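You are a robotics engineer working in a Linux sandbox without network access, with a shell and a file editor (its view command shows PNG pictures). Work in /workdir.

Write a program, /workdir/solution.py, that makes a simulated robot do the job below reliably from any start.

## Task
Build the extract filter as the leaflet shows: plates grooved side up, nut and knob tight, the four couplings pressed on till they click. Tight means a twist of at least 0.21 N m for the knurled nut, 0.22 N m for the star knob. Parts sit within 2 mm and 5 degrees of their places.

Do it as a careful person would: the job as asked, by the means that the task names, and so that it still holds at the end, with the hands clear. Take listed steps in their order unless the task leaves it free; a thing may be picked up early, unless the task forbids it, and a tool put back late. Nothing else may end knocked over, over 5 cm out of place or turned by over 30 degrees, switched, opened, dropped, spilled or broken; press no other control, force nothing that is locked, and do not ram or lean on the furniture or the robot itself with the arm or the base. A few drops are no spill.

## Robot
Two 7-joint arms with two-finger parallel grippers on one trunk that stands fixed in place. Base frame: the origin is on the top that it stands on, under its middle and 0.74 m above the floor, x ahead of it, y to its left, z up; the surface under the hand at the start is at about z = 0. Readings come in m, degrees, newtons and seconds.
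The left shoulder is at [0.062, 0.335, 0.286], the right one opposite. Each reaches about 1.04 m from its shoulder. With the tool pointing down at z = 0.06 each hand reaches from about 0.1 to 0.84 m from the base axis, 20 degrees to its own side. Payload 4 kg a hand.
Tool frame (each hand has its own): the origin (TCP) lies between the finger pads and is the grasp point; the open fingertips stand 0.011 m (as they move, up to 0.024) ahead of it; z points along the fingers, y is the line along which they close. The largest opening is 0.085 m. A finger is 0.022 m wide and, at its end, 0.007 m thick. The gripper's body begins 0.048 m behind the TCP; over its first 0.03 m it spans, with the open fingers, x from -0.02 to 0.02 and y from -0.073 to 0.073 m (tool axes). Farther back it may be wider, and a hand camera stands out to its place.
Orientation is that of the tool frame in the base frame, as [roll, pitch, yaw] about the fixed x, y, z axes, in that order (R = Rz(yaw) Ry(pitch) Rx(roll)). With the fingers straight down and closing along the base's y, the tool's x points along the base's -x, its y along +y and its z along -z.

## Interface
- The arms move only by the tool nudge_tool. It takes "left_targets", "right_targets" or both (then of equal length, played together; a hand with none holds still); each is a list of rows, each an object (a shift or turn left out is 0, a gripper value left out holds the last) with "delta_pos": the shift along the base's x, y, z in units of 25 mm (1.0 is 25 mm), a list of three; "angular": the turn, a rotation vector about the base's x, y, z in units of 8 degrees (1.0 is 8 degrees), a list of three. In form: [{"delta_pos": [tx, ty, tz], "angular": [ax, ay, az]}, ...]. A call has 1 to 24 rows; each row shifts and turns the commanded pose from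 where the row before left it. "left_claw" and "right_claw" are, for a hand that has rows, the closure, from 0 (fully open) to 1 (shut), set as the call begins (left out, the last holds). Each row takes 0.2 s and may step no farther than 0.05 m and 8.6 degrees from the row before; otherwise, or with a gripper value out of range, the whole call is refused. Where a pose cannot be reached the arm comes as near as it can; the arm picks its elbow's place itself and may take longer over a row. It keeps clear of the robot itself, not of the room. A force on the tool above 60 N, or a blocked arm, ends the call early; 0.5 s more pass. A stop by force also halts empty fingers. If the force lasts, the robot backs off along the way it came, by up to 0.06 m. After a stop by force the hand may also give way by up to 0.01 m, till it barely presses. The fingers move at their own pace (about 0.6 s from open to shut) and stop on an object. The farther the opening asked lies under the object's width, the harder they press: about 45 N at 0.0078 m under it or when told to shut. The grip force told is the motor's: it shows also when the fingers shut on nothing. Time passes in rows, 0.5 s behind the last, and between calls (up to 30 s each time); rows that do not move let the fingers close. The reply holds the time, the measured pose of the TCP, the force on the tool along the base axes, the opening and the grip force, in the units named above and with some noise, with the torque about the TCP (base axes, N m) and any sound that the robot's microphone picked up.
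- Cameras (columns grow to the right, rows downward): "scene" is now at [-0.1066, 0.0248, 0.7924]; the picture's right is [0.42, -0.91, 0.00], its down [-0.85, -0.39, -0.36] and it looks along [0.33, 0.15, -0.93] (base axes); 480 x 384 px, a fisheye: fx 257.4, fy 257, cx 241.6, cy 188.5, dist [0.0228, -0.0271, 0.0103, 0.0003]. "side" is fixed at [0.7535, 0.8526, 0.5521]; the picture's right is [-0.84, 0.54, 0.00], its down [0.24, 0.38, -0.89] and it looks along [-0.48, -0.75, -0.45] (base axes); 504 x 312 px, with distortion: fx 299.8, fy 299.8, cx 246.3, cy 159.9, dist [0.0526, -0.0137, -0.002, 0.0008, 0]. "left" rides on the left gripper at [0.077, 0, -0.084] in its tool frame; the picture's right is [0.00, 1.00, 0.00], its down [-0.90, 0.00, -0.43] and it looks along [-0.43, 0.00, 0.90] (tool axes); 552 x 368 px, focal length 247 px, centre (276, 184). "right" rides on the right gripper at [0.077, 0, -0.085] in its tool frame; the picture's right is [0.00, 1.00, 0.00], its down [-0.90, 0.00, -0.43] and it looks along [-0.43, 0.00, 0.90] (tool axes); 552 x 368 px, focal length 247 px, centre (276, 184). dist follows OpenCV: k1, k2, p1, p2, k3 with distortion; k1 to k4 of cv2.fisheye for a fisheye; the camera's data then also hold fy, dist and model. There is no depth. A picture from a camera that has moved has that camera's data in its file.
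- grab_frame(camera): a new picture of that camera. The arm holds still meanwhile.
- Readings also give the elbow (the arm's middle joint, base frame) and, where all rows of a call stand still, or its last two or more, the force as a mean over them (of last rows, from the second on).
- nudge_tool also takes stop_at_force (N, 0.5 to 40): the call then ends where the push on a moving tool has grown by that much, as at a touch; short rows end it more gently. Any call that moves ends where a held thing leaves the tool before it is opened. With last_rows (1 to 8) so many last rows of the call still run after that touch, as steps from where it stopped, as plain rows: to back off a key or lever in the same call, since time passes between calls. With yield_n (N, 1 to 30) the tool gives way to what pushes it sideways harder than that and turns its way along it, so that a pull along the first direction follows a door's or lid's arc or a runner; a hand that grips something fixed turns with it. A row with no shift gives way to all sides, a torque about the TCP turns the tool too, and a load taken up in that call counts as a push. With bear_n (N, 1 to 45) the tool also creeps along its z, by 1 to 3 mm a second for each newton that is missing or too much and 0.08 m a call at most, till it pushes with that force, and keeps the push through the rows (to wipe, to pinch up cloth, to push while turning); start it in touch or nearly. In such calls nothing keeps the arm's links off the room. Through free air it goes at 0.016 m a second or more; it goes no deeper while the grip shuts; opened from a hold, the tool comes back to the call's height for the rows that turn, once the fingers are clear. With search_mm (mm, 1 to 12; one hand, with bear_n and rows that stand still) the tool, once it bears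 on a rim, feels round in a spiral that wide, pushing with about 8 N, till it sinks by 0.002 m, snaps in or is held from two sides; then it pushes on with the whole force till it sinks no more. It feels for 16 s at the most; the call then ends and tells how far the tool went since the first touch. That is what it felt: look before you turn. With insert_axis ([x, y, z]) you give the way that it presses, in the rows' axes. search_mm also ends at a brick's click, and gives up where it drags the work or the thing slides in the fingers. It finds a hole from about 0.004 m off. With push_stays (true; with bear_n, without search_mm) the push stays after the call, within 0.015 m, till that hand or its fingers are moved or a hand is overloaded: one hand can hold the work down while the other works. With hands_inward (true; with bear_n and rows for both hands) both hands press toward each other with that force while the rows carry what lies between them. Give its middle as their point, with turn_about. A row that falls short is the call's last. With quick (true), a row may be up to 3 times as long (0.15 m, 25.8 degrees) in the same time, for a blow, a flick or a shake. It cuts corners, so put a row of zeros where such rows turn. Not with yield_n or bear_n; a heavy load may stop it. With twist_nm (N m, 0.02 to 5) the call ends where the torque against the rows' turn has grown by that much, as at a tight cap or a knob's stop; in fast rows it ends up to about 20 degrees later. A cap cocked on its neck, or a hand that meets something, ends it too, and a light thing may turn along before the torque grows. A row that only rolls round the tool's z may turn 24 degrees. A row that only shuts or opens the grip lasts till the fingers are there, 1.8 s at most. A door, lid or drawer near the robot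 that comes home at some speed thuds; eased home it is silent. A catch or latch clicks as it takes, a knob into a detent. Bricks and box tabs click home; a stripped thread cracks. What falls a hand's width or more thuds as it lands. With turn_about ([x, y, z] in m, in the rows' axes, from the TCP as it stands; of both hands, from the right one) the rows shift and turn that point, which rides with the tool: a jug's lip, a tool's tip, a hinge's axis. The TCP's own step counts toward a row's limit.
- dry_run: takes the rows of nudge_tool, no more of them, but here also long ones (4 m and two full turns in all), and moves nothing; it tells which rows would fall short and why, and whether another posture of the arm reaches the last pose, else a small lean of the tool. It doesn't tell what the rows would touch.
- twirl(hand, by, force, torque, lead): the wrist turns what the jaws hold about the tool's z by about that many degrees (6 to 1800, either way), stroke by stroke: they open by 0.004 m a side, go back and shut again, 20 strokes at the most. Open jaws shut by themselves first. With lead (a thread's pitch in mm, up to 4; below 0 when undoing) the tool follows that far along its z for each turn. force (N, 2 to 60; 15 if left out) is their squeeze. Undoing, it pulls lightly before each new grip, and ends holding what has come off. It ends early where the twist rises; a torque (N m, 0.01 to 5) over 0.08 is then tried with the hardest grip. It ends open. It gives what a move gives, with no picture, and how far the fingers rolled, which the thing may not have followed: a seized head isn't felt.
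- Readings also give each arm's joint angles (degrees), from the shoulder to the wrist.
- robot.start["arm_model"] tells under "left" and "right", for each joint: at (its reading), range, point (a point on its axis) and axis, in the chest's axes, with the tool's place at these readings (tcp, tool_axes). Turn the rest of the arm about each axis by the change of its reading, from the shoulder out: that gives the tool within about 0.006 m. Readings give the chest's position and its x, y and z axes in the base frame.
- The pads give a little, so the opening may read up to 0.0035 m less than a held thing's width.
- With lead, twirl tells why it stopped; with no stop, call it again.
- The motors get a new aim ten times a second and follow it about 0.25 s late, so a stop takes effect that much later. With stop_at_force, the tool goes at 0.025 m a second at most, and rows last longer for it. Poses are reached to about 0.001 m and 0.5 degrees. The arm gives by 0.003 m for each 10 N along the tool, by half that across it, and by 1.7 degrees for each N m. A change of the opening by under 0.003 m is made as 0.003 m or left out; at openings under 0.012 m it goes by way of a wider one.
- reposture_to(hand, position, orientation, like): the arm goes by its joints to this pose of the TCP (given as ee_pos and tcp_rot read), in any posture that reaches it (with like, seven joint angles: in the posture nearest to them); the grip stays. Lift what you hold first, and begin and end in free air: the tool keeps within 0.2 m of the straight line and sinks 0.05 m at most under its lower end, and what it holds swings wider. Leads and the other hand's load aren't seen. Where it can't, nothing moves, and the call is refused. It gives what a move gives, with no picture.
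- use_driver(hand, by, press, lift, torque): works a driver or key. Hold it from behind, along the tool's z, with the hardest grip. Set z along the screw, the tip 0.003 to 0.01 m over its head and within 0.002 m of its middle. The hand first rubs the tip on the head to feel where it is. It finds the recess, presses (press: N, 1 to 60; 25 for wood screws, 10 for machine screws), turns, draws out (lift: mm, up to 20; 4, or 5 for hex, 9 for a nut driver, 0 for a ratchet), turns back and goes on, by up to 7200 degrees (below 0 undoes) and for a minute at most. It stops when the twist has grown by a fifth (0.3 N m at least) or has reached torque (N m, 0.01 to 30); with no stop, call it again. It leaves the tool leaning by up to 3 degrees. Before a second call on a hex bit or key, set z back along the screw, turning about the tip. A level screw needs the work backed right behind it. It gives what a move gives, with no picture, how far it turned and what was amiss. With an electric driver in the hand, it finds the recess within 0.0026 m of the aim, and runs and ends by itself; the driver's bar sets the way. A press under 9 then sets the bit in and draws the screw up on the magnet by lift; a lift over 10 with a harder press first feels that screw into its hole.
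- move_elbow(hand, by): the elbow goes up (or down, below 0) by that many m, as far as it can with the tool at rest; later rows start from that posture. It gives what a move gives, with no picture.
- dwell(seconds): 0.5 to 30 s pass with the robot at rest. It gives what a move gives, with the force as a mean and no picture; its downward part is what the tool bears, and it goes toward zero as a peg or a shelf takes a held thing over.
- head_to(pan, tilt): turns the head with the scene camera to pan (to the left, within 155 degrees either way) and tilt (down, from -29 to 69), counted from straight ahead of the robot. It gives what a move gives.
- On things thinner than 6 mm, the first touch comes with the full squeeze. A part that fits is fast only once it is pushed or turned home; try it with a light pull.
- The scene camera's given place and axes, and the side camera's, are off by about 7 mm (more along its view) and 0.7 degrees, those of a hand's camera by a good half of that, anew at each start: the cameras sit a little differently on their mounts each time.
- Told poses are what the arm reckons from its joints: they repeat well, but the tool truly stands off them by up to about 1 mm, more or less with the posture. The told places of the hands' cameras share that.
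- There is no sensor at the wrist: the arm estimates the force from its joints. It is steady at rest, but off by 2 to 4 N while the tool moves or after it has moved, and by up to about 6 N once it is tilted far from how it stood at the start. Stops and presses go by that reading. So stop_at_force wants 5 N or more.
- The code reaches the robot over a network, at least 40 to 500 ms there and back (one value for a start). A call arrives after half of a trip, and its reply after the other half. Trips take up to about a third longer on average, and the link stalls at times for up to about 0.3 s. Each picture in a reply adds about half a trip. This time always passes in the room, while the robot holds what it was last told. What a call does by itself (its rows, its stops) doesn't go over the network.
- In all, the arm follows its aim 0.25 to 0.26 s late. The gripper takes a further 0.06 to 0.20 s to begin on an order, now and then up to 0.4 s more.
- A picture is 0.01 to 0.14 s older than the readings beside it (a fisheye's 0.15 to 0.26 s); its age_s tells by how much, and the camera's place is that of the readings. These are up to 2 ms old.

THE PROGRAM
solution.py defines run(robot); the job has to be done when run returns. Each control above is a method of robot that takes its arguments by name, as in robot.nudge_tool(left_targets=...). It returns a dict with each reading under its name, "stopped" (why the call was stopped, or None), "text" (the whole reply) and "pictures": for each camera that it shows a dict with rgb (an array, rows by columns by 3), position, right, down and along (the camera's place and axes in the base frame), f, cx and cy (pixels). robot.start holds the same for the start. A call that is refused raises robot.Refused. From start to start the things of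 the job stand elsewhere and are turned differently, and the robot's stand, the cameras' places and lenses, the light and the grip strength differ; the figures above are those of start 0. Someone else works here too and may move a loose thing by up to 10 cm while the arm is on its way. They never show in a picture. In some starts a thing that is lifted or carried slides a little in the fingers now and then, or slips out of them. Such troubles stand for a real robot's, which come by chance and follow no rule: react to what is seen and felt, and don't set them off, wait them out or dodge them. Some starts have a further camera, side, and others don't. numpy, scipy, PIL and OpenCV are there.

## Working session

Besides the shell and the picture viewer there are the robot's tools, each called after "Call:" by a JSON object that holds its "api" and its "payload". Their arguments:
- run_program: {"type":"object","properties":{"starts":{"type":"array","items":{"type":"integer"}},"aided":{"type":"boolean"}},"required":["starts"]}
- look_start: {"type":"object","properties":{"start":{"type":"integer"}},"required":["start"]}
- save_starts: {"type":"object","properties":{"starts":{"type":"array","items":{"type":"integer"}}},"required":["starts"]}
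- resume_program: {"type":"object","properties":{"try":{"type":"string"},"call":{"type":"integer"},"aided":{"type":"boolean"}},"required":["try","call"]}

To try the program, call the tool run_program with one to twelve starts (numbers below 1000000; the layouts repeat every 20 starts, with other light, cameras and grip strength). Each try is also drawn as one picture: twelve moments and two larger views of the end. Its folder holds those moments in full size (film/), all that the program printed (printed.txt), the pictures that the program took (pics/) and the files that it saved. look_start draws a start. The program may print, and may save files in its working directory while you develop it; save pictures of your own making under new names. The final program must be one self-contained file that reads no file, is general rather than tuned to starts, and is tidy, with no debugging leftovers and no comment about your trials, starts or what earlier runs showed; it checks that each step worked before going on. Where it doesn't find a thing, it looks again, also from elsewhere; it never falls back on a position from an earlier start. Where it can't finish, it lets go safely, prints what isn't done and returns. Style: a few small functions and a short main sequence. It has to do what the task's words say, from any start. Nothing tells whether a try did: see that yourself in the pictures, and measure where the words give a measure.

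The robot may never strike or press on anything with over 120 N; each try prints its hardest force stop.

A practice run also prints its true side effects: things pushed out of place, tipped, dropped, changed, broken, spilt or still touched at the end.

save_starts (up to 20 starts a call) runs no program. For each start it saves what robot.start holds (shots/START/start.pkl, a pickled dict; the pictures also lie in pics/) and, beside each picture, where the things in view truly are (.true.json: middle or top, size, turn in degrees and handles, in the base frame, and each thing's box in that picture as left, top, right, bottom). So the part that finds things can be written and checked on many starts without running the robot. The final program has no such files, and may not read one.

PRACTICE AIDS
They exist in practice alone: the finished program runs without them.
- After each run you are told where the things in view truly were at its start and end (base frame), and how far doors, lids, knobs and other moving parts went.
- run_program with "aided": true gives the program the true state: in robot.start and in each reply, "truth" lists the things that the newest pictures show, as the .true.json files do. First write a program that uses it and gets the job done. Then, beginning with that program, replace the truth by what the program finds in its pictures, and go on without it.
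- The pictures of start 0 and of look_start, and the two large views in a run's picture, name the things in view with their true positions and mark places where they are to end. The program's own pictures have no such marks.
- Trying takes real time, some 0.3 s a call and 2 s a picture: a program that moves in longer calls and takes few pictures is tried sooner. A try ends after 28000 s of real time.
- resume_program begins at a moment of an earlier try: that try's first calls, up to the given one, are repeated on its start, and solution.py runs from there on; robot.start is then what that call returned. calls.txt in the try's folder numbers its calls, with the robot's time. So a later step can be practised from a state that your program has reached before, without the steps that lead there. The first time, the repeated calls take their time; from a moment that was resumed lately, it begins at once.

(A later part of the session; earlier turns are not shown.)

Call:
{"api": "run_program", "payload": {"starts": [112,113,114,115,116,117,118,119,120,121,122,123]}}

```text
start 112: the program ran to its end; ended at 1665 s after 644 calls; force stops 0; side effects: none; picture: runs/035_start112/film.png
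truly, at the start (base frame, m): outlet plate middle [0.438, -0.584, 0.005], turned -130.0 degrees; filter pad middle [0.197, 0.312, 0.019], turned -94.0 degrees; inlet plate middle [0.176, -0.375, 0.005], turned -89.0 degrees; filter pad middle [0.191, 0.224, 0.019], turned -94.0 degrees; outlet plate middle [0.023, -0.195, 0.005], turned -52.0 degrees; filter pad middle [0.186, 0.136, 0.019], turned -94.0 degrees; inlet plate middle [0.403, -0.136, 0.005], turned 154.0 degrees; filter pad middle [0.274, 0.263, 0.019], turned -94.0 degrees; outlet plate middle [0.328, -0.497, 0.005], turned -96.0 degrees; filter pad middle [0.268, 0.175, 0.019], turned -94.0 degrees; pressure disc middle [0.326, -0.274, 0.005], turned 12.0 degrees; filter bell middle [0.411, -0.4, 0.068], turned -15.0 degrees; sealing washer middle [0.507, -0.347, 0.004], turned 15.0 degrees; knurled nut middle [0.133, -0.492, 0.007], turned -162.0 degrees; star knob middle [0.538, -0.541, 0.013], turned 38.0 degrees; inlet tail middle [0.412, -0.043, 0.011], turned -101.0 degrees
truly, at the end (base frame, m): outlet plate middle [0.29, -0.09, 0.069], turned -70.0 degrees; filter pad middle [0.29, -0.089, 0.104], turned 35.0 degrees; inlet plate middle [0.291, -0.09, 0.083], turned -111.0 degrees; filter pad middle [0.29, -0.09, 0.076], turned 29.0 degrees; outlet plate middle [0.29, -0.09, 0.041], turned -42.0 degrees; filter pad middle [0.29, -0.09, 0.048], turned 28.0 degrees; inlet plate middle [0.291, -0.09, 0.055], turned 103.0 degrees; filter pad middle [0.29, -0.09, 0.09], turned 45.0 degrees; outlet plate middle [0.29, -0.09, 0.097], turned -55.0 degrees; filter pad middle [0.29, -0.09, 0.062], turned 36.0 degrees; pressure disc middle [0.289, -0.09, 0.111], turned -38.0 degrees; filter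 bell middle [0.29, -0.089, 0.096], turned -13.0 degrees; sealing washer middle [0.29, -0.09, 0.167], turned 21.0 degrees; knurled nut middle [0.29, -0.09, 0.123], turned 169.0 degrees; star knob middle [0.29, -0.09, 0.184], turned 97.0 degrees; inlet tail middle [0.29, 0.035, 0.056], turned 111.0 degrees

start 113: the program ran to its end; ended at 2049 s after 733 calls; force stops 0; side effects: none; picture: runs/035_start113/film.png
truly, at the start (base frame, m): outlet plate middle [0.094, 0.076, 0.005], turned -36.0 degrees; filter pad middle [0.202, 0.604, 0.019], turned -88.0 degrees; inlet plate middle [0.263, -0.286, 0.005], turned 142.0 degrees; filter pad middle [0.205, 0.517, 0.019], turned -88.0 degrees; outlet plate middle [0.131, -0.051, 0.005], turned -27.0 degrees; filter pad middle [0.208, 0.429, 0.019], turned -88.0 degrees; inlet plate middle [0.232, -0.062, 0.005], turned 13.0 degrees; filter pad middle [0.284, 0.563, 0.019], turned -88.0 degrees; outlet plate middle [0.354, -0.161, 0.005], turned -47.0 degrees; filter pad middle [0.287, 0.475, 0.019], turned -88.0 degrees; pressure disc middle [0.183, -0.149, 0.005], turned 2.0 degrees; filter bell middle [0.351, -0.036, 0.068], turned -124.0 degrees; sealing washer middle [0.388, 0.057, 0.004], turned -65.0 degrees; knurled nut middle [0.54, -0.126, 0.007], turned 12.0 degrees; star knob middle [0.472, -0.231, 0.013], turned 81.0 degrees; inlet tail middle [0.272, 0.345, 0.011], turned -83.0 degrees
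truly, at the end (base frame, m): outlet plate middle [0.24, 0.16, 0.041], turned -66.0 degrees; filter pad middle [0.24, 0.16, 0.062], turned 54.0 degrees; inlet plate middle [0.24, 0.159, 0.083], turned 11.0 degrees; filter pad middle [0.24, 0.161, 0.104], turned -36.0 degrees; outlet plate middle [0.24, 0.16, 0.097], turned -108.0 degrees; filter pad middle [0.24, 0.16, 0.048], turned -48.0 degrees; inlet plate middle [0.241, 0.16, 0.055], turned -121.0 degrees; filter pad middle [0.24, 0.159, 0.076], turned 63.0 degrees; outlet plate middle [0.24, 0.159, 0.069], turned -28.0 degrees; filter pad middle [0.24, 0.16, 0.09], turned -36.0 degrees; pressure disc middle [0.24, 0.16, 0.111], turned -72.0 degrees; filter bell middle [0.239, 0.16, 0.096], turned -125.0 degrees; knurled nut middle [0.24, 0.16, 0.123], turned 119.0 degrees; star knob middle [0.24, 0.16, 0.184], turned 46.0 degrees; inlet tail middle [0.239, 0.285, 0.056], turned 61.0 degrees; pressure gauge middle [0.24, 0.235, 0.053], turned -163.0 degrees
331 Setback: the pressure disc is not in the fingers
671 Setback: the blue tail is not in the fingers

start 114: the program ran to its end; ended at 2501 s after 1045 calls; force stops 0; side effects: none; picture: runs/035_start114/film.png
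truly, at the start (base frame, m): outlet plate middle [0.331, -0.047, 0.005], turned 150.0 degrees; filter pad middle [0.167, 0.371, 0.019], turned -87.0 degrees; inlet plate middle [0.188, -0.468, 0.005], turned -152.0 degrees; filter pad middle [0.171, 0.283, 0.019], turned -87.0 degrees; outlet plate middle [0.066, -0.205, 0.005], turned 159.0 degrees; filter pad middle [0.176, 0.195, 0.019], turned -87.0 degrees; inlet plate middle [0.352, -0.324, 0.005], turned -19.0 degrees; filter pad middle [0.249, 0.331, 0.019], turned -87.0 degrees; outlet plate middle [0.26, -0.328, 0.005], turned -121.0 degrees; filter pad middle [0.254, 0.243, 0.019], turned -87.0 degrees; pressure disc middle [0.302, -0.432, 0.005], turned -97.0 degrees; filter bell middle [0.246, -0.227, 0.068], turned 79.0 degrees; sealing washer middle [0.172, -0.228, 0.004], turned 131.0 degrees; knurled nut middle [0.236, -0.564, 0.007], turned 0.0 degrees; star knob middle [0.351, -0.519, 0.013], turned -83.0 degrees; inlet tail middle [0.171, -0.093, 0.011], turned -132.0 degrees
truly, at the end (base frame, m): outlet plate middle [0.24, -0.04, 0.041], turned 112.0 degrees; filter pad middle [0.24, -0.04, 0.104], turned -66.0 degrees; inlet plate middle [0.241, -0.04, 0.083], turned 158.0 degrees; filter pad middle [0.24, -0.04, 0.076], turned -78.0 degrees; outlet plate middle [0.24, -0.04, 0.069], turned 140.0 degrees; filter pad middle [0.24, -0.04, 0.048], turned -86.0 degrees; inlet plate middle [0.24, -0.039, 0.055], turned -75.0 degrees; filter pad middle [0.24, -0.04, 0.09], turned -56.0 degrees; outlet plate middle [0.24, -0.041, 0.097], turned -160.0 degrees; filter pad middle [0.24, -0.04, 0.062], turned -83.0 degrees; pressure disc middle [0.24, -0.039, 0.111], turned -147.0 degrees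; filter bell middle [0.24, -0.041, 0.096], turned -71.0 degrees; knurled nut middle [0.24, -0.04, 0.123], turned -70.0 degrees; star knob middle [0.24, -0.04, 0.184], turned -125.0 degrees; inlet tail middle [0.24, 0.085, 0.056], turned 45.0 degrees; pressure gauge middle [0.24, 0.035, 0.053], turned 95.0 degrees
331 Setback: the right hand did not reach its place
524 Setback: the drain cap is not in the fingers
571 Setback: the drain cap is not in the fingers
681 Setback: no drain cap is to be seen
708 Setback: no drain cap is to be seen
795 Setback: no drain cap is to be seen
887 Setback: no drain cap is to be seen
926 Setback: no drain cap is to be seen
948 Setback: no drain cap is to be seen
948 SKIPPED drain cap

start 115: the program ran to its end; ended at 1704 s after 668 calls; force stops 0; side effects: none; picture: runs/035_start115/film.png
truly, at the start (base frame, m): outlet plate middle [0.222, -0.502, 0.005], turned -160.0 degrees; filter pad middle [0.33, 0.325, 0.019], turned -106.0 degrees; inlet plate middle [0.276, -0.322, 0.005], turned -170.0 degrees; filter pad middle [0.306, 0.24, 0.019], turned -106.0 degrees; outlet plate middle [0.57, -0.399, 0.005], turned 56.0 degrees; filter pad middle [0.281, 0.156, 0.019], turned -106.0 degrees; inlet plate middle [0.47, -0.531, 0.005], turned 76.0 degrees; filter pad middle [0.395, 0.26, 0.019], turned -106.0 degrees; outlet plate middle [0.131, -0.192, 0.005], turned 8.0 degrees; filter pad middle [0.37, 0.176, 0.019], turned -106.0 degrees; pressure disc middle [0.41, -0.423, 0.005], turned -63.0 degrees; filter bell middle [0.39, -0.291, 0.068], turned -115.0 degrees; sealing washer middle [0.192, -0.299, 0.004], turned -41.0 degrees; knurled nut middle [0.274, -0.406, 0.007], turned 108.0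 degrees; star knob middle [0.255, -0.591, 0.013], turned -172.0 degrees; inlet tail middle [0.356, -0.097, 0.011], turned -64.0 degrees
truly, at the end (base frame, m): outlet plate middle [0.29, -0.089, 0.097], turned 151.0 degrees; filter pad middle [0.29, -0.09, 0.104], turned 65.0 degrees; inlet plate middle [0.29, -0.09, 0.083], turned -28.0 degrees; filter pad middle [0.29, -0.09, 0.09], turned 45.0 degrees; outlet plate middle [0.29, -0.09, 0.069], turned -69.0 degrees; filter pad middle [0.29, -0.089, 0.062], turned 35.0 degrees; inlet plate middle [0.29, -0.09, 0.055], turned 156.0 degrees; filter pad middle [0.29, -0.09, 0.076], turned -5.0 degrees; outlet plate middle [0.29, -0.09, 0.041], turned 18.0 degrees; filter pad middle [0.291, -0.09, 0.048], turned -117.0 degrees; pressure disc middle [0.29, -0.09, 0.111], turned 107.0 degrees; filter bell middle [0.289, -0.09, 0.096], turned 124.0 degrees; sealing washer middle [0.29, -0.09, 0.167], turned -13.0 degrees; knurled nut middle [0.29, -0.09, 0.122], turned 36.0 degrees; star knob middle [0.29, -0.09, 0.184], turned 165.0 degrees; inlet tail middle [0.29, 0.035, 0.056], turned 105.0 degrees

start 116: the program ran to its end; ended at 2076 s after 869 calls; force stops 0; side effects: none; picture: runs/035_start116/film.png
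truly, at the start (base frame, m): outlet plate middle [0.112, 0.127, 0.005], turned 3.0 degrees; filter pad middle [0.222, 0.544, 0.019], turned -103.0 degrees; inlet plate middle [0.263, -0.213, 0.005], turned -23.0 degrees; filter pad middle [0.203, 0.458, 0.019], turned -103.0 degrees; outlet plate middle [0.611, -0.2, 0.005], turned -82.0 degrees; filter pad middle [0.184, 0.372, 0.019], turned -103.0 degrees; inlet plate middle [0.42, -0.395, 0.005], turned 143.0 degrees; filter pad middle [0.291, 0.483, 0.019], turned -103.0 degrees; outlet plate middle [0.503, -0.169, 0.005], turned 84.0 degrees; filter pad middle [0.271, 0.398, 0.019], turned -103.0 degrees; pressure disc middle [0.405, -0.277, 0.005], turned 178.0 degrees; filter bell middle [0.406, 0.082, 0.068], turned -12.0 degrees; sealing washer middle [0.256, -0.375, 0.004], turned 90.0 degrees; knurled nut middle [0.212, -0.066, 0.007], turned -72.0 degrees; star knob middle [0.37, -0.162, 0.013], turned 36.0 degrees; inlet tail middle [0.218, 0.179, 0.011], turned -14.0 degrees
truly, at the end (base frame, m): outlet plate middle [0.289, 0.11, 0.097], turned -94.0 degrees; filter pad middle [0.29, 0.11, 0.048], turned 35.0 degrees; inlet plate middle [0.29, 0.11, 0.055], turned -154.0 degrees; filter pad middle [0.29, 0.11, 0.09], turned 49.0 degrees; outlet plate middle [0.29, 0.11, 0.069], turned -22.0 degrees; filter pad middle [0.29, 0.109, 0.104], turned -143.0 degrees; inlet plate middle [0.29, 0.11, 0.083], turned -3.0 degrees; filter pad middle [0.29, 0.11, 0.062], turned 55.0 degrees; outlet plate middle [0.29, 0.11, 0.041], turned 133.0 degrees; filter pad middle [0.29, 0.111, 0.076], turned 175.0 degrees; pressure disc middle [0.291, 0.11, 0.111], turned 28.0 degrees; filter bell middle [0.289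, 0.11, 0.096], turned -123.0 degrees; knurled nut middle [0.29, 0.11, 0.123], turned -4.0 degrees; star knob middle [0.29, 0.11, 0.184], turned 177.0 degrees; inlet tail middle [0.278, 0.245, 0.06], turned -72.0 degrees; pressure gauge middle [0.29, 0.185, 0.053], turned 177.0 degrees
596 Setback: the red tail did not click
633 Setback: the red tail is not where it was
658 Setback: the red tail is out of reach
696 Setback: the red tail is not where it was
728 Setback: the hand did not get down to the red tail
764 Setback: the red tail is not where it was
789 Setback: no red tail is to be seen
823 Setback: the red tail is out of reach
823 SKIPPED red tail

start 117: the program ran to its end; ended at 2155 s after 842 calls; force stops 0; side effects: none; picture: runs/035_start117/film.png
truly, at the start (base frame, m): outlet plate middle [0.199, -0.11, 0.005], turned -76.0 degrees; filter pad middle [0.235, 0.313, 0.019], turned -90.0 degrees; inlet plate middle [0.463, -0.366, 0.005], turned -84.0 degrees; filter pad middle [0.235, 0.225, 0.019], turned -90.0 degrees; outlet plate middle [0.207, -0.383, 0.005], turned -117.0 degrees; filter pad middle [0.235, 0.137, 0.019], turned -90.0 degrees; inlet plate middle [0.351, -0.57, 0.005], turned -101.0 degrees; filter pad middle [0.315, 0.269, 0.019], turned -90.0 degrees; outlet plate middle [0.489, -0.466, 0.005], turned 23.0 degrees; filter pad middle [0.315, 0.181, 0.019], turned -90.0 degrees; pressure disc middle [0.167, -0.493, 0.005], turned -119.0 degrees; filter bell middle [0.412, -0.278, 0.068], turned -87.0 degrees; sealing washer middle [0.385, -0.145, 0.004], turned -151.0 degrees; knurled nut middle [0.233, -0.306, 0.007], turned 137.0 degrees; star knob middle [0.303, -0.485, 0.013], turned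 111.0 degrees; inlet tail middle [0.408, 0.282, 0.011], turned -160.0 degrees
truly, at the end (base frame, m): outlet plate middle [0.29, -0.09, 0.097], turned 167.0 degrees; filter pad middle [0.29, -0.089, 0.104], turned 51.0 degrees; inlet plate middle [0.291, -0.09, 0.083], turned 86.0 degrees; filter pad middle [0.29, -0.09, 0.076], turned 39.0 degrees; outlet plate middle [0.29, -0.09, 0.041], turned -146.0 degrees; filter pad middle [0.289, -0.09, 0.048], turned 32.0 degrees; inlet plate middle [0.289, -0.09, 0.055], turned -24.0 degrees; filter pad middle [0.29, -0.09, 0.09], turned 55.0 degrees; outlet plate middle [0.291, -0.09, 0.069], turned -91.0 degrees; filter pad middle [0.29, -0.089, 0.062], turned 51.0 degrees; pressure disc middle [0.29, -0.09, 0.111], turned -19.0 degrees; filter bell middle [0.29, -0.09, 0.096], turned 152.0 degrees; sealing washer middle [0.29, -0.09, 0.167], turned -171.0 degrees; knurled nut middle [0.29, -0.09, 0.123], turned -156.0 degrees; star knob middle [0.29, -0.09, 0.184], turned 166.0 degrees; inlet tail middle [0.29, 0.034, 0.056], turned 107.0 degrees
125 Setback: the orange plate is not in the fingers
471 Setback: the pressure disc is not in the fingers

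start 118: the program ran to its end; ended at 2159 s after 836 calls; force stops 0; side effects: none; picture: runs/035_start118/film.png
truly, at the start (base frame, m): outlet plate middle [0.219, -0.318, 0.005], turned 148.0 degrees; filter pad middle [0.189, 0.493, 0.019], turned -94.0 degrees; inlet plate middle [0.154, 0.057, 0.005], turned 68.0 degrees; filter pad middle [0.182, 0.405, 0.019], turned -94.0 degrees; outlet plate middle [0.028, -0.222, 0.005], turned -125.0 degrees; filter pad middle [0.175, 0.317, 0.019], turned -94.0 degrees; inlet plate middle [0.251, -0.152, 0.005], turned -179.0 degrees; filter pad middle [0.265, 0.443, 0.019], turned -94.0 degrees; outlet plate middle [0.117, -0.141, 0.005], turned 81.0 degrees; filter pad middle [0.258, 0.355, 0.019], turned -94.0 degrees; pressure disc middle [0.412, -0.264, 0.005], turned 172.0 degrees; filter bell middle [0.349, -0.033, 0.068], turned -9.0 degrees; sealing washer middle [0.473, -0.218, 0.004], turned -5.0 degrees; star knob middle [0.324, -0.281, 0.013], turned -142.0 degrees; inlet tail middle [0.371, 0.448, 0.011], turned 39.0 degrees; pressure gauge middle [0.487, 0.415, 0.021], turned 149.0 degrees
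truly, at the end (base frame, m): outlet plate middle [0.241, 0.06, 0.069], turned 127.0 degrees; filter pad middle [0.24, 0.06, 0.104], turned -26.0 degrees; inlet plate middle [0.24, 0.059, 0.055], turned 156.0 degrees; filter pad middle [0.24, 0.06, 0.076], turned -43.0 degrees; outlet plate middle [0.241, 0.06, 0.097], turned 155.0 degrees; filter pad middle [0.24, 0.06, 0.048], turned -65.0 degrees; inlet plate middle [0.24, 0.059, 0.083], turned -151.0 degrees; filter pad middle [0.24, 0.061, 0.09], turned -25.0 degrees; filter pad middle [0.24, 0.06, 0.062], turned -43.0 degrees; pressure disc middle [0.24, 0.061, 0.111], turned 33.0 degrees; filter bell middle [0.24, 0.06, 0.096], turned -10.0 degrees; star knob middle [0.24, 0.06, 0.184], turned -126.0 degrees; inlet tail middle [0.24, 0.185, 0.056], turned 29.0 degrees; pressure gauge middle [0.24, 0.135, 0.053], turned 99.0 degrees; drain cap middle [0.24, -0.015, 0.044], turned -35.0 degrees; outlet tail middle [0.24, -0.065, 0.056], turned 30.0 degrees
338 Setback: the hand did not get down to the knurled nut
418 Setback: the hand did not get down to the knurled nut
445 Setback: the hand did not get down to the knurled nut
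638 Setback: the drain cap is not in the fingers

start 119: the program ran to its end; ended at 1686 s after 677 calls; force stops 0; side effects: none; picture: runs/035_start119/film.png
truly, at the start (base frame, m): outlet plate middle [0.189, -0.199, 0.005], turned 171.0 degrees; filter pad middle [0.234, 0.376, 0.019], turned -89.0 degrees; inlet plate middle [0.4, -0.125, 0.005], turned 108.0 degrees; filter pad middle [0.235, 0.288, 0.019], turned -89.0 degrees; outlet plate middle [0.308, -0.397, 0.005], turned -141.0 degrees; filter pad middle [0.236, 0.2, 0.019], turned -89.0 degrees; inlet plate middle [0.443, -0.399, 0.005], turned 51.0 degrees; filter pad middle [0.314, 0.333, 0.019], turned -89.0 degrees; outlet plate middle [0.136, -0.072, 0.005], turned 92.0 degrees; filter pad middle [0.315, 0.245, 0.019], turned -89.0 degrees; pressure disc middle [0.539, -0.362, 0.005], turned -22.0 degrees; filter bell middle [0.351, -0.241, 0.068], turned -166.0 degrees; sealing washer middle [0.388, -0.324, 0.004], turned 29.0 degrees; knurled nut middle [0.421, -0.005, 0.007], turned 161.0 degrees; star knob middle [0.126, -0.418, 0.013], turned -139.0 degrees; inlet tail middle [0.065, 0.141, 0.011], turned -32.0 degrees
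truly, at the end (base frame, m): outlet plate middle [0.291, 0.01, 0.069], turned -179.0 degrees; filter pad middle [0.29, 0.01, 0.104], turned -78.0 degrees; inlet plate middle [0.29, 0.01, 0.055], turned -12.0 degrees; filter pad middle [0.291, 0.01, 0.076], turned -89.0 degrees; outlet plate middle [0.29, 0.01, 0.097], turned 119.0 degrees; filter pad middle [0.291, 0.01, 0.048], turned -89.0 degrees; inlet plate middle [0.291, 0.01, 0.083], turned -79.0 degrees; filter pad middle [0.29, 0.01, 0.09], turned -46.0 degrees; outlet plate middle [0.291, 0.01, 0.041], turned -17.0 degrees; filter pad middle [0.291, 0.01, 0.062], turned -59.0 degrees; pressure disc middle [0.29, 0.011, 0.111], turned -163.0 degrees; filter bell middle [0.29, 0.01, 0.096], turned 155.0 degrees; sealing washer middle [0.291, 0.01, 0.167], turned -139.0 degrees; knurled nut middle [0.29, 0.01, 0.123], turned -60.0 degrees; star knob middle [0.29, 0.01, 0.184], turned -89.0 degrees; inlet tail middle [0.29, 0.135, 0.056], turned 40.0 degrees
212 Setback: the hand did not get down to the orange plate
527 Setback: the drain cap has moved

start 120: the program ran to its end; ended at 1711 s after 632 calls; force stops 1, the hardest at 60 N; side effects: none; picture: runs/035_start120/film.png
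truly, at the start (base frame, m): outlet plate middle [0.262, -0.102, 0.005], turned 9.0 degrees; filter pad middle [0.226, 0.486, 0.019], turned -95.0 degrees; inlet plate middle [0.018, -0.226, 0.005], turned 73.0 degrees; filter pad middle [0.218, 0.398, 0.019], turned -95.0 degrees; outlet plate middle [0.409, -0.135, 0.005], turned 78.0 degrees; filter pad middle [0.21, 0.31, 0.019], turned -95.0 degrees; inlet plate middle [0.127, 0.208, 0.005], turned 64.0 degrees; filter pad middle [0.302, 0.434, 0.019], turned -95.0 degrees; outlet plate middle [0.112, -0.044, 0.005], turned -75.0 degrees; filter pad middle [0.293, 0.347, 0.019], turned -95.0 degrees; pressure disc middle [0.266, -0.245, 0.005], turned 150.0 degrees; filter bell middle [0.532, -0.192, 0.068], turned 133.0 degrees; sealing washer middle [0.461, -0.298, 0.004], turned -111.0 degrees; knurled nut middle [0.167, 0.062, 0.007], turned 64.0 degrees; star knob middle [0.394, -0.389, 0.013], turned -110.0 degrees; inlet tail middle [0.411, 0.437, 0.011], turned -135.0 degrees
truly, at the end (base frame, m): outlet plate middle [0.29, 0.11, 0.069], turned -111.0 degrees; filter pad middle [0.29, 0.11, 0.104], turned -57.0 degrees; inlet plate middle [0.29, 0.111, 0.083], turned -90.0 degrees; filter pad middle [0.29, 0.109, 0.076], turned -60.0 degrees; outlet plate middle [0.29, 0.11, 0.041], turned -39.0 degrees; filter pad middle [0.29, 0.11, 0.048], turned -95.0 degrees; inlet plate middle [0.29, 0.11, 0.055], turned 54.0 degrees; filter pad middle [0.29, 0.111, 0.09], turned -56.0 degrees; outlet plate middle [0.29, 0.11, 0.097], turned -165.0 degrees; filter pad middle [0.29, 0.11, 0.062], turned -66.0 degrees; pressure disc middle [0.29, 0.11, 0.111], turned 10.0 degrees; filter bell middle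 [0.29, 0.11, 0.096], turned 43.0 degrees; sealing washer middle [0.29, 0.11, 0.167], turned 138.0 degrees; knurled nut middle [0.29, 0.11, 0.123], turned 0.0 degrees; star knob middle [0.29, 0.11, 0.184], turned -145.0 degrees; inlet tail middle [0.29, 0.235, 0.056], turned -61.0 degrees

start 121: the program ran to its end; ended at 1704 s after 703 calls; force stops 0; side effects: none; picture: runs/035_start121/film.png
truly, at the start (base frame, m): outlet plate middle [0.045, -0.197, 0.005], turned 16.0 degrees; filter pad middle [0.178, 0.371, 0.019], turned -74.0 degrees; inlet plate middle [0.201, -0.156, 0.005], turned 92.0 degrees; filter pad middle [0.201, 0.286, 0.019], turned -74.0 degrees; outlet plate middle [0.242, -0.354, 0.005], turned 63.0 degrees; filter pad middle [0.225, 0.201, 0.019], turned -74.0 degrees; inlet plate middle [0.392, 0.06, 0.005], turned -126.0 degrees; filter pad middle [0.266, 0.35, 0.019], turned -74.0 degrees; outlet plate middle [0.486, -0.375, 0.005], turned 66.0 degrees; filter pad middle [0.29, 0.265, 0.019], turned -74.0 degrees; pressure disc middle [0.351, -0.372, 0.005], turned -15.0 degrees; filter bell middle [0.378, -0.203, 0.068], turned -64.0 degrees; sealing washer middle [0.334, -0.282, 0.004], turned -111.0 degrees; knurled nut middle [0.156, -0.034, 0.007], turned -18.0 degrees; star knob middle [0.406, -0.05, 0.013], turned 179.0 degrees; inlet tail middle [0.532, 0.452, 0.011], turned -49.0 degrees
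truly, at the end (base frame, m): outlet plate middle [0.29, 0.01, 0.041], turned 41.0 degrees; filter pad middle [0.29, 0.01, 0.104], turned -65.0 degrees; inlet plate middle [0.29, 0.01, 0.083], turned 105.0 degrees; filter pad middle [0.29, 0.009, 0.076], turned -83.0 degrees; outlet plate middle [0.291, 0.01, 0.097], turned 13.0 degrees; filter pad middle [0.29, 0.01, 0.048], turned -96.0 degrees; inlet plate middle [0.29, 0.009, 0.055], turned -86.0 degrees; filter pad middle [0.29, 0.01, 0.09], turned -65.0 degrees; outlet plate middle [0.29, 0.01, 0.069], turned -77.0 degrees; filter pad middle [0.29, 0.01, 0.062], turned -74.0 degrees; pressure disc middle [0.29, 0.01, 0.111], turned -126.0 degrees; filter bell middle [0.29, 0.01, 0.096], turned 126.0 degrees; knurled nut middle [0.29, 0.01, 0.123], turned -31.0 degrees; star knob middle [0.29, 0.01, 0.184], turned -93.0 degrees; inlet tail middle [0.289, 0.134, 0.056], turned 71.0 degrees; pressure gauge middle [0.29, 0.085, 0.053], turned -92.0 degrees
154 Setback: the green plate is not in the fingers
268 Setback: the orange plate is not in the fingers

start 122: the program ran to its end; ended at 1721 s after 661 calls; force stops 0; side effects: none; picture: runs/035_start122/film.png
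truly, at the start (base frame, m): outlet plate middle [0.372, -0.152, 0.005], turned 148.0 degrees; filter pad middle [0.246, 0.433, 0.019], turned -90.0 degrees; inlet plate middle [0.252, -0.172, 0.005], turned 70.0 degrees; filter pad middle [0.246, 0.345, 0.019], turned -90.0 degrees; outlet plate middle [0.181, -0.347, 0.005], turned -48.0 degrees; filter pad middle [0.247, 0.257, 0.019], turned -90.0 degrees; inlet plate middle [0.195, -0.028, 0.005], turned 115.0 degrees; filter pad middle [0.326, 0.39, 0.019], turned -90.0 degrees; outlet plate middle [0.071, -0.097, 0.005], turned -175.0 degrees; filter pad middle [0.326, 0.302, 0.019], turned -90.0 degrees; pressure disc middle [0.386, -0.378, 0.005], turned -23.0 degrees; filter bell middle [0.388, -0.003, 0.068], turned -46.0 degrees; sealing washer middle [0.215, -0.262, 0.004], turned -171.0 degrees; knurled nut middle [0.288, -0.245, 0.007], turned -8.0 degrees; star knob middle [0.468, -0.47, 0.013], turned 107.0 degrees; inlet tail middle [0.554, 0.218, 0.011], turned -142.0 degrees
truly, at the end (base frame, m): outlet plate middle [0.29, 0.01, 0.069], turned -43.0 degrees; filter pad middle [0.29, 0.011, 0.104], turned 91.0 degrees; inlet plate middle [0.289, 0.01, 0.055], turned -19.0 degrees; filter pad middle [0.29, 0.01, 0.076], turned 72.0 degrees; outlet plate middle [0.29, 0.01, 0.097], turned 163.0 degrees; filter pad middle [0.29, 0.01, 0.048], turned 48.0 degrees; inlet plate middle [0.289, 0.01, 0.083], turned -106.0 degrees; filter pad middle [0.29, 0.01, 0.09], turned 92.0 degrees; outlet plate middle [0.29, 0.009, 0.041], turned 84.0 degrees; filter pad middle [0.29, 0.011, 0.062], turned 72.0 degrees; pressure disc middle [0.29, 0.01, 0.111], turned 148.0 degrees; filter bell middle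 [0.291, 0.01, 0.096], turned 155.0 degrees; knurled nut middle [0.29, 0.01, 0.123], turned 118.0 degrees; star knob middle [0.29, 0.01, 0.184], turned 12.0 degrees; inlet tail middle [0.29, 0.134, 0.056], turned 84.0 degrees; pressure gauge middle [0.29, 0.085, 0.053], turned -122.0 degrees

start 123: the program ran to its end; ended at 1423 s after 570 calls; force stops 0; side effects: none; picture: runs/035_start123/film.png
truly, at the start (base frame, m): outlet plate middle [0.121, 0.217, 0.005], turned -8.0 degrees; filter pad middle [0.202, 0.556, 0.019], turned -93.0 degrees; inlet plate middle [0.118, 0.078, 0.005], turned -163.0 degrees; filter pad middle [0.196, 0.468, 0.019], turned -93.0 degrees; outlet plate middle [0.19, -0.318, 0.005], turned 42.0 degrees; filter pad middle [0.191, 0.38, 0.019], turned -93.0 degrees; inlet plate middle [0.009, -0.094, 0.005], turned -82.0 degrees; filter pad middle [0.279, 0.507, 0.019], turned -93.0 degrees; outlet plate middle [0.376, -0.004, 0.005], turned 70.0 degrees; filter pad middle [0.273, 0.419, 0.019], turned -93.0 degrees; pressure disc middle [0.273, -0.216, 0.005], turned -128.0 degrees; filter bell middle [0.333, -0.313, 0.068], turned 92.0 degrees; sealing washer middle [0.301, -0.059, 0.004], turned 64.0 degrees; knurled nut middle [0.343, 0.118, 0.007], turned 2.0 degrees; star knob middle [0.227, -0.084, 0.013], turned 34.0 degrees; inlet tail middle [0.016, 0.447, 0.011], turned -51.0 degrees
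truly, at the end (base frame, m): outlet plate middle [0.241, 0.16, 0.069], turned 23.0 degrees; filter pad middle [0.24, 0.159, 0.104], turned 38.0 degrees; inlet plate middle [0.241, 0.16, 0.055], turned -174.0 degrees; filter pad middle [0.24, 0.16, 0.076], turned -53.0 degrees; outlet plate middle [0.24, 0.16, 0.097], turned -117.0 degrees; filter pad middle [0.24, 0.16, 0.048], turned -73.0 degrees; inlet plate middle [0.24, 0.161, 0.083], turned -142.0 degrees; filter pad middle [0.24, 0.16, 0.09], turned -174.0 degrees; outlet plate middle [0.24, 0.16, 0.041], turned -65.0 degrees; filter pad middle [0.241, 0.16, 0.062], turned -55.0 degrees; pressure disc middle [0.24, 0.161, 0.111], turned 93.0 degrees; filter bell middle [0.241, 0.16, 0.096], turned 152.0 degrees; knurled nut middle [0.24, 0.16, 0.123], turned 80.0 degrees; star knob middle [0.24, 0.16, 0.184], turned 173.0 degrees; inlet tail middle [0.24, 0.285, 0.056], turned 55.0 degrees; pressure gauge middle [0.24, 0.235, 0.053], turned -16.0 degrees
```

```bash
cd /workdir; cat sh.sh lg.sh; W=190 ./sh.sh 035 116 555 600
```

```text
#!/bin/bash
# sh.sh run start from to
./lg.sh $1_start$2 $3 $4 | grep -v ' taking ' | sed -E "s/ play / /; s/yaw (-?[0-9]+) tilt (-?[0-9]+)/\1\/\2/; s/\['[a-z]+_claw'\]/claw/; s/'bear_n', 'search_mm', 'insert_axis'/feel/; s/ \[\]$//" | cut -c1-${W:-150}; echo
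#!/bin/bash
# lg.sh run from to
cut -c1-220 runs/$1*/log.txt | sed -E 's/stopped in row ([0-9]+) \([a-z]+ hand\): (.{14}).*( [0-9]+ \[.*)/STOP\1 \2\3/; s/stop_at_force/saf/; s/  +/ /g' | awk -v a=$2 -v b=$3 '$1+0>=a && $1+0<=b && $0 !~ /^ / && $2!="placing"'
555 r 1475.6 [0.2887 0.2381 0.1105] -90/1 F [-1.6, 4.2, 18.9] op 0.0 41.9 3
556 r 1476.8 [0.2888 0.238 0.1104] -90/2 F [-2.6, 4.7, 22.7] op 0.0 41.2 3
557 r 1478.1 [0.289 0.2379 0.1103] -90/2 F [-2.8, 5.2, 25.1] op 0.0 41.6 3
558 r 1479.3 [0.289 0.2378 0.1102] -90/2 F [-3.1, 6.2, 28.6] op 0.0 41.4 3
559 r 1480.6 [0.2892 0.2378 0.1101] -90/2 F [-3.3, 6.2, 32.4] op 0.0 41.5 3
560 r 1481.8 [0.2893 0.2376 0.11 ] -89/3 F [-3.2, 6.4, 36.5] op 0.0 41.1 3
561 r 1483.0 [0.2895 0.2376 0.1099] -89/3 F [-3.4, 6.3, 40.6] op 0.0 41.5 3
562 r 1484.3 [0.29 0.2376 0.11 ] -89/3 F [-3.9, 6.0, 44.5] op 0.0 41.5 3
563 r 1486.1 [0.2903 0.2377 0.1111] -89/4 F [0.6, -0.5, 1.0] op 0.0 41.9 STOP3 the arm was bl 3
564 r 1487.3 [0.2898 0.2387 0.1109] -89/4 F [0.3, 1.3, 4.7] op 0.0 41.9 3
565 r 1488.4 [0.2899 0.236 0.1762] -89/4 F [0.3, 0.7, -1.2] op 0.0 42.0 2
566 r 1489.3 [0.2899 0.2363 0.1766] -89/4 F [0.0, 0.8, -1.9] op 0.0 41.8 1 claw
567 r 1491.9 [0.2897 0.2341 0.144 ] -89/0 F [-1.7, 1.1, -0.5] op 0.0 41.9 10
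567 travel [ 81.3 50.5 30.5 63. -24.5 72.5 37.2] [68. 48. -0. 62. 0. 69. 22.]
568 r 1493.7 [0.2884 0.2344 0.1163] -89/0 F [1.0, 2.3, -0.9] op 0.0 41.6 1 ['saf']
569 r 1494.9 [0.2887 0.2345 0.1139] -89/0 F [-0.2, -0.3, -2.1] op 0.0 42.1 3
570 r 1496.2 [0.2893 0.235 0.112 ] -89/0 F [-1.1, 1.0, 1.0] op 0.0 42.1 3
571 r 1497.4 [0.289 0.2355 0.1117] -89/0 F [-0.6, 1.6, 4.0] op 0.0 41.6 3
572 r 1498.7 [0.2886 0.2371 0.1109] -89/0 F [0.1, 2.7, 6.4] op 0.0 41.8 3
573 r 1499.9 [0.2892 0.2372 0.1108] -89/1 F [-0.9, 4.5, 9.0] op 0.0 41.6 3
574 r 1501.1 [0.2888 0.2379 0.1102] -89/1 F [-0.3, 5.6, 12.3] op 0.0 41.6 3
575 r 1502.3 [0.289 0.2381 0.1099] -89/1 F [-0.6, 6.5, 16.0] op 0.0 41.4 3
576 r 1503.6 [0.289 0.2379 0.1098] -89/2 F [-1.3, 7.9, 18.7] op 0.0 41.8 3
577 r 1504.8 [0.289 0.2377 0.1097] -89/2 F [-1.6, 7.4, 22.6] op 0.0 41.6 3
578 r 1506.0 [0.2892 0.2379 0.1096] -89/2 F [-2.0, 7.2, 26.2] op 0.0 42.2 3
579 r 1507.3 [0.2892 0.2381 0.1094] -89/2 F [-2.0, 7.4, 30.0] op 0.0 41.2 3
580 r 1508.5 [0.2891 0.2383 0.1091] -89/3 F [-2.9, 9.0, 33.9] op 0.0 41.9 3
581 r 1509.8 [0.2891 0.2387 0.109 ] -89/3 F [-3.3, 8.9, 37.8] op 0.0 41.3 3
582 r 1511.0 [0.289 0.2389 0.1088] -89/3 F [-2.9, 10.7, 39.8] op 0.0 42.0 3
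583 r 1512.7 [0.2883 0.238 0.1062] -89/4 F [-0.1, 0.9, -1.4] op 0.0 41.2 STOP3 the arm was bl 3
584 r 1514.0 [0.2888 0.2377 0.1051] -89/4 F [0.3, 0.3, 0.2] op 0.0 41.7 3
585 r 1515.2 [0.2894 0.2372 0.1755] -89/4 F [0.3, 0.7, -1.4] op 0.0 41.4 2
586 r 1516.0 [0.2893 0.2371 0.1749] -89/4 F [0.2, 0.7, -1.3] op 0.0 42.1 1 claw
587 r 1518.7 [0.2898 0.2346 0.1445] -90/0 F [0.0, 2.6, -2.0] op 0.0 41.7 10
587 travel [ 81.4 50.6 30.7 62.7 -24.5 72.7 37.1] [68. 48. -0. 62. 0. 69. 22.]
588 r 1520.4 [0.2887 0.2346 0.1162] -90/0 F [0.2, 0.9, -2.4] op 0.0 42.0 1 ['saf']
589 r 1521.7 [0.2888 0.2347 0.1138] -90/0 F [1.0, 1.3, -2.7] op 0.0 42.1 3
590 r 1523.0 [0.2887 0.2349 0.11 ] -90/0 F [-0.3, 1.5, -1.7] op 0.0 41.5 3
591 r 1524.3 [0.2885 0.2339 0.1074] -90/0 F [0.2, 1.4, -0.3] op 0.0 41.8 3
592 r 1525.5 [0.2891 0.2342 0.1041] -90/0 F [1.3, 1.7, -0.7] op 0.0 42.0 3
593 r 1526.8 [0.2891 0.2343 0.1013] -90/0 F [1.0, 1.3, -1.5] op 0.0 41.7 3
594 r 1528.0 [0.2897 0.2345 0.0987] -90/0 F [0.8, 2.0, -0.7] op 0.0 41.7 3
595 r 1529.2 [0.2892 0.234 0.0952] -90/0 F [-0.6, 2.1, -1.1] op 0.0 41.7 3
596 r 1531.0 [0.2896 0.2344 0.1648] -90/0 F [-0.2, 2.1, -0.5] op 0.0 41.8 2
596 !!! Setback: the red tail did not click
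597 l 1532.2 [0.3402 0.559 0.4009] 89/12 F [-0.2, -0.5, 1.9] op 0.0121 0.0 1 claw
598 l 1533.7 [0.3402 0.559 0.4009] 89/12 F [-0.2, -0.2, 1.7] op 0.085 0.1 1 claw
599 r 1534.7 [0.2895 0.2342 0.1646] -90/0 F [-0.2, 2.5, -0.4] op 0.0121 0.1 1 claw
600 r 1538.6 [0.289 0.2342 0.2449] -90/0 F [1.3, 4.2, -1.4] op 0.0121 0.1 2 ['saf']
```

```bash
cd /workdir; W=190 ./sh.sh 035 114 505 575 | grep -v "^ *[a-z]* plate\|filter pad" | head -90
```

```text
505 l 1354.1 [0.2367 0.0318 0.1062] 49/15 F [-0.2, 2.1, 1.0] op 0.0 36.5 3
506 l 1355.3 [0.2369 0.0314 0.1025] 49/15 F [-0.1, 2.2, 1.3] op 0.0 36.4 3
507 l 1356.5 [0.2371 0.0312 0.1012] 49/15 F [-0.9, 2.8, 6.2] op 0.0 38.1 3
508 l 1357.7 [0.2372 0.031 0.1011] 49/15 F [-1.6, 3.7, 11.5] op 0.0 38.1 3
509 l 1358.8 [0.2372 0.0309 0.101 ] 49/15 F [-2.8, 5.0, 19.3] op 0.0 37.7 3
510 l 1360.0 [0.2374 0.0305 0.1005] 49/15 F [-2.5, 5.0, 26.3] op 0.0 38.0 3
511 l 1361.1 [0.2367 0.031 0.0997] 49/15 F [-4.1, 6.7, 32.3] op 0.0 37.9 snap 3
512 l 1362.1 [0.2365 0.0314 0.1572] 49/15 F [-0.1, 0.9, -0.3] op 0.0 36.5 2
513 r 1363.2 [ 0.3402 -0.5599 0.4 ] -90/11 F [0.6, -0.6, -0.2] op 0.0336 0.0 1 claw
514 l 1366.8 [0.2321 0.2881 0.279 ] 66/17 F [-0.2, 2.2, -0.2] op 0.0 36.2 14
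515 l 1369.9 [0.3402 0.5588 0.3999] 89/12 F [-1.5, 0.1, -0.9] op 0.0 36.2 13
515 travel [ 83.4 -24.8 103.9 77.8 12.9 100.4 112.9] [-46. 13. 0. 76. -8. 100. 136.]
516 r 1375.3 [ 0.1658 -0.016 0.2229] -22/11 F [0.5, -0.8, -0.8] op 0.0336 0.0 23
517 r 1377.9 [0.0372 0.2009 0.1048] -20/30 F [0.9, -1.9, 0.4] op 0.0336 0.0 10
517 travel [ 92. 43.2 26.3 96.1 -58.4 60.1 126.1] [ 76. 41. -0. 95. -42. 48. 114.]
518 fit sight drain cap [ 0.0338 0.2036 -0. ] shift mm [-0.7 1.1 0. ] match 1.00
519 r 1380.2 [0.0365 0.2027 0.0647] -20/30 F [-1.6, 0.1, 1.3] op 0.0336 0.0 1 ['saf']
520 r 1382.0 [0.0359 0.2021 0.0345] -20/30 F [-1.0, 0.2, 0.7] op 0.0336 0.2 1 ['saf']
521 fit is_there drain cap [0.0341 0.2037 0. ] shift mm [0.4 0.1 0. ] match 0.96
522 r 1383.2 [0.0359 0.2021 0.0347] -20/30 F [-1.2, 0.1, 1.0] op 0.0216 40.1 1 claw
523 r 1384.8 [0.0344 0.2026 0.0739] -20/29 F [-1.3, 0.1, 0.0] op 0.0216 39.7 foot [0.0321 0.2035 0.0392] 1
524 !!! Setback: the drain cap is not in the fingers
525 l 1387.6 [0.3401 0.5585 0.3998] 89/12 F [-1.6, -0.3, -1.0] op 0.012 0.0 1 claw
526 l 1388.9 [0.3401 0.5585 0.3998] 89/12 F [-1.6, -0.3, -0.9] op 0.0852 0.0 1 claw
527 r 1389.9 [0.0887 0.0899 0.1379] -24/30 F [-1.5, 0.4, 0.5] op 0.0236 0.1 1 claw
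528 r 1393.7 [0.0885 0.0897 0.2184] -23/30 F [-2.0, 0.0, -0.3] op 0.0236 0.2 2 ['saf']
529 r 1397.9 [ 0.2206 -0.1934 0.2908] -46/26 F [-1.5, 0.5, -0.9] op 0.0236 0.1 14
530 r 1401.4 [ 0.3423 -0.5351 0.3956] -87/12 F [-1.0, 0.4, 0.0] op 0.0236 0.0 14
531 r 1402.5 [ 0.3389 -0.56 0.3997] -90/12 F [0.0, 1.3, 0.6] op 0.0236 0.1 3
531 travel [ 83.6 -23.3 106.6 78. 11.4 99.8 114.9] [-46. 13. -0. 76. -8. 100. 136.]
532 r 1403.9 [ 0.3388 -0.56 0.3995] -90/12 F [0.0, 1.3, 0.7] op 0.0852 0.2 1 claw
533 l 1407.4 [0.1546 0.3954 0.3909] 89/0 F [1.2, 2.2, 0.6] op 0.0852 0.2 14
534 l 1410.8 [0.3599 0.5196 0.3797] 89/11 F [-0.8, -0.2, 0.0] op 0.0852 0.1 14
534 travel [ 7.2 16.3 64.9 83.7 -21.1 99.3 146.6] [-40. 11. 0. 82. -9. 95. 130.]
536 l 1415.0 [0.3825 0.3306 0.3794] -269/12 F [0.0, 1.8, 1.0] op 0.0852 0.0 14
537 l 1416.0 [0.3795 0.3195 0.3797] -269/11 F [-0.5, 1.3, 1.6] op 0.0852 0.1 2
537 travel [ 42.6 0.1 53.3 94.3 -11.8 87.8 101.3] [-10. 2. 0. 93. -12. 88. 100.]
539 l 1419.4 [0.3002 0.1202 0.3801] -269/12 F [-1.0, 1.6, 0.7] op 0.0852 0.0 14
539 travel [63.6 -6.1 29.2 99.4 -7.3 79.2 56.5] [ 31. -4. 0. 99. -10. 80. 60.]
541 l 1422.9 [0.2027 0.3321 0.3898] -269/7 F [-1.0, 0.8, 1.0] op 0.0852 0.1 14
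542 l 1426.0 [0.3399 0.5597 0.4001] 89/11 F [-1.0, 0.6, 1.0] op 0.0852 0.1 12
542 travel [ 84.3 -41.7 77.2 77.9 30.6 108.2 90.9] [-46. 13. 0. 76. -8. 100. 136.]
543 r 1430.1 [ 0.1569 -0.3965 0.3901] -89/0 F [2.4, -1.8, 0.0] op 0.0852 0.1 14
544 r 1433.4 [ 0.3606 -0.5202 0.3808] -89/11 F [0.5, -0.1, 0.2] op 0.0852 0.0 14
544 travel [ 3.8 14.9 59.2 83.3 -19.6 98.7 144.3] [-40. 11. -0. 82. -9. 95. 130.]
546 r 1437.7 [ 0.3801 -0.323 0.38 ] -90/12 F [1.0, -1.3, -0.8] op 0.0852 0.0 14
547 r 1438.4 [ 0.3799 -0.3208 0.3801] -89/11 F [0.5, -1.0, 0.7] op 0.0852 0.1 1
547 travel [ 32.5 0.5 43.2 93.9 -11.9 87.9 101.7] [-10. 2. -0. 93. -12. 88. 100.]
549 r 1441.5 [ 0.2992 -0.1196 0.3794] -90/12 F [1.0, -1.7, -0.1] op 0.0852 0.1 12
549 travel [50. -5.2 17.1 99.2 -8.9 79.4 57.9] [ 31. -4. -0. 99. -10. 80. 60.]
550 gather 
550 gather 
551 r 1445.3 [ 0.2239 -0.3587 0.3926] -90/8 F [-1.2, 0.7, 0.0] op 0.0852 0.0 14
552 r 1447.7 [ 0.3403 -0.5596 0.4 ] -89/12 F [-0.1, 0.3, 0.9] op 0.0852 0.0 9
552 travel [ 82.5 -36.1 85.1 77.7 24.7 104.9 98.1] [-46. 13. -0. 76. -8. 100. 136.]
553 l 1451.3 [0.4123 0.306 0.3244] -249/13 F [-1.3, 2.0, 1.6] op 0.0852 0.1 14
554 l 1454.7 [0.0872 0.1026 0.188 ] -193/-6 F [0.9, 0.8, 1.1] op 0.0852 0.1 14
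555 l 1456.6 [0.0421 0.1528 0.1644] -179/-9 F [-0.3, -0.1, 0.8] op 0.0852 0.0 7
555 travel [117.8 -5.8 36.9 143.4 -9.4 43. -74.4] [ 79. -3. 0. 142. -14. 44. -68.]
557 l 1460.2 [0.0426 0.1528 0.1646] -240/-9 F [0.5, -0.1, 0.2] op 0.0852 0.0 14
557 travel [119. 1.7 32.8 137.4 -6.8 50.3 -21.4] [ 88. 2. 0. 137. -6. 50. -23.]
558 look_closely drain cap [0.0419 0.1527 0.0112] => [0.0424 0.1525 0.0112] [ 0.1119 -0.0568 0.9921] 0.87
559 r 1463.1 [ 0.3403 -0.5597 0.4002] -89/12 F [-0.2, 0.3, 1.0] op 0.0344 0.0 1 claw
560 l 1466.5 [0.1463 0.1986 0.2324] -247/-6 F [-0.6, 1.3, 0.4] op 0.0852 0.1 14
561 l 1470.6 [0.3386 0.4266 0.3656] -265/9 F [-0.7, 0.8, -0.2] op 0.0852 0.0 14
562 l 1473.0 [0.3401 0.5604 0.4 ] -269/11 F [-0.2, 0.7, 1.0] op 0.0852 0.1 9
562 travel [ 85.1 -43.1 75.7 77.5 31.8 109.4 88.9] [-46. 13. 0. 76. -8. 100. 136.]
563 r 1478.2 [ 0.1755 -0.0434 0.2151] -23/13 F [0.5, -1.1, 0.3] op 0.0344 0.1 23
564 r 1480.7 [0.0439 0.1521 0.1052] -20/30 F [-0.6, -2.8, 0.7] op 0.0344 0.1 10
564 travel [ 90. 38.8 25.3 105.8 -59. 56.6 132.5] [ 73. 37. -0. 105. -44. 46. 121.]
565 fit sight drain cap [0.0412 0.1537 0. ] shift mm [0.1 0.6 0. ] match 1.00
566 r 1483.0 [0.0434 0.1525 0.0643] -20/30 F [-0.2, -0.5, 2.6] op 0.0344 0.1 1 ['saf']
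567 r 1484.9 [0.0442 0.1529 0.0346] -20/29 F [-1.7, 0.1, 2.1] op 0.0344 0.1 1 ['saf']
568 fit is_there drain cap [0.0417 0.1537 0.0001] shift mm [ 0.5 -0. 0.1] match 1.00
569 r 1486.1 [0.0442 0.153 0.0348] -20/29 F [-1.6, 0.1, 2.4] op 0.022 38.6 1 claw
570 r 1487.0 [0.0442 0.1527 0.0751] -19/29 F [0.3, 0.1, 0.1] op 0.022 39.2 foot [0.0413 0.1536 0.0403] 1
571 !!! Setback: the drain cap is not in the fingers
572 l 1491.0 [0.3402 0.5602 0.3999] -269/11 F [-0.3, 0.4, 1.0] op 0.0852 0.0 1 claw
573 l 1491.8 [0.3402 0.5602 0.3998] -269/11 F [-0.3, 0.4, 1.0] op 0.0852 0.0 1 claw
574 r 1492.7 [ 0.154 -0.0962 0.1793] -32/30 F [-0.2, 0.1, 1.2] op 0.0244 0.0 1 claw
575 r 1496.5 [ 0.1535 -0.0969 0.2599] -32/30 F [-0.6, 0.8, -1.7] op 0.0244 0.1 2 ['saf']
```

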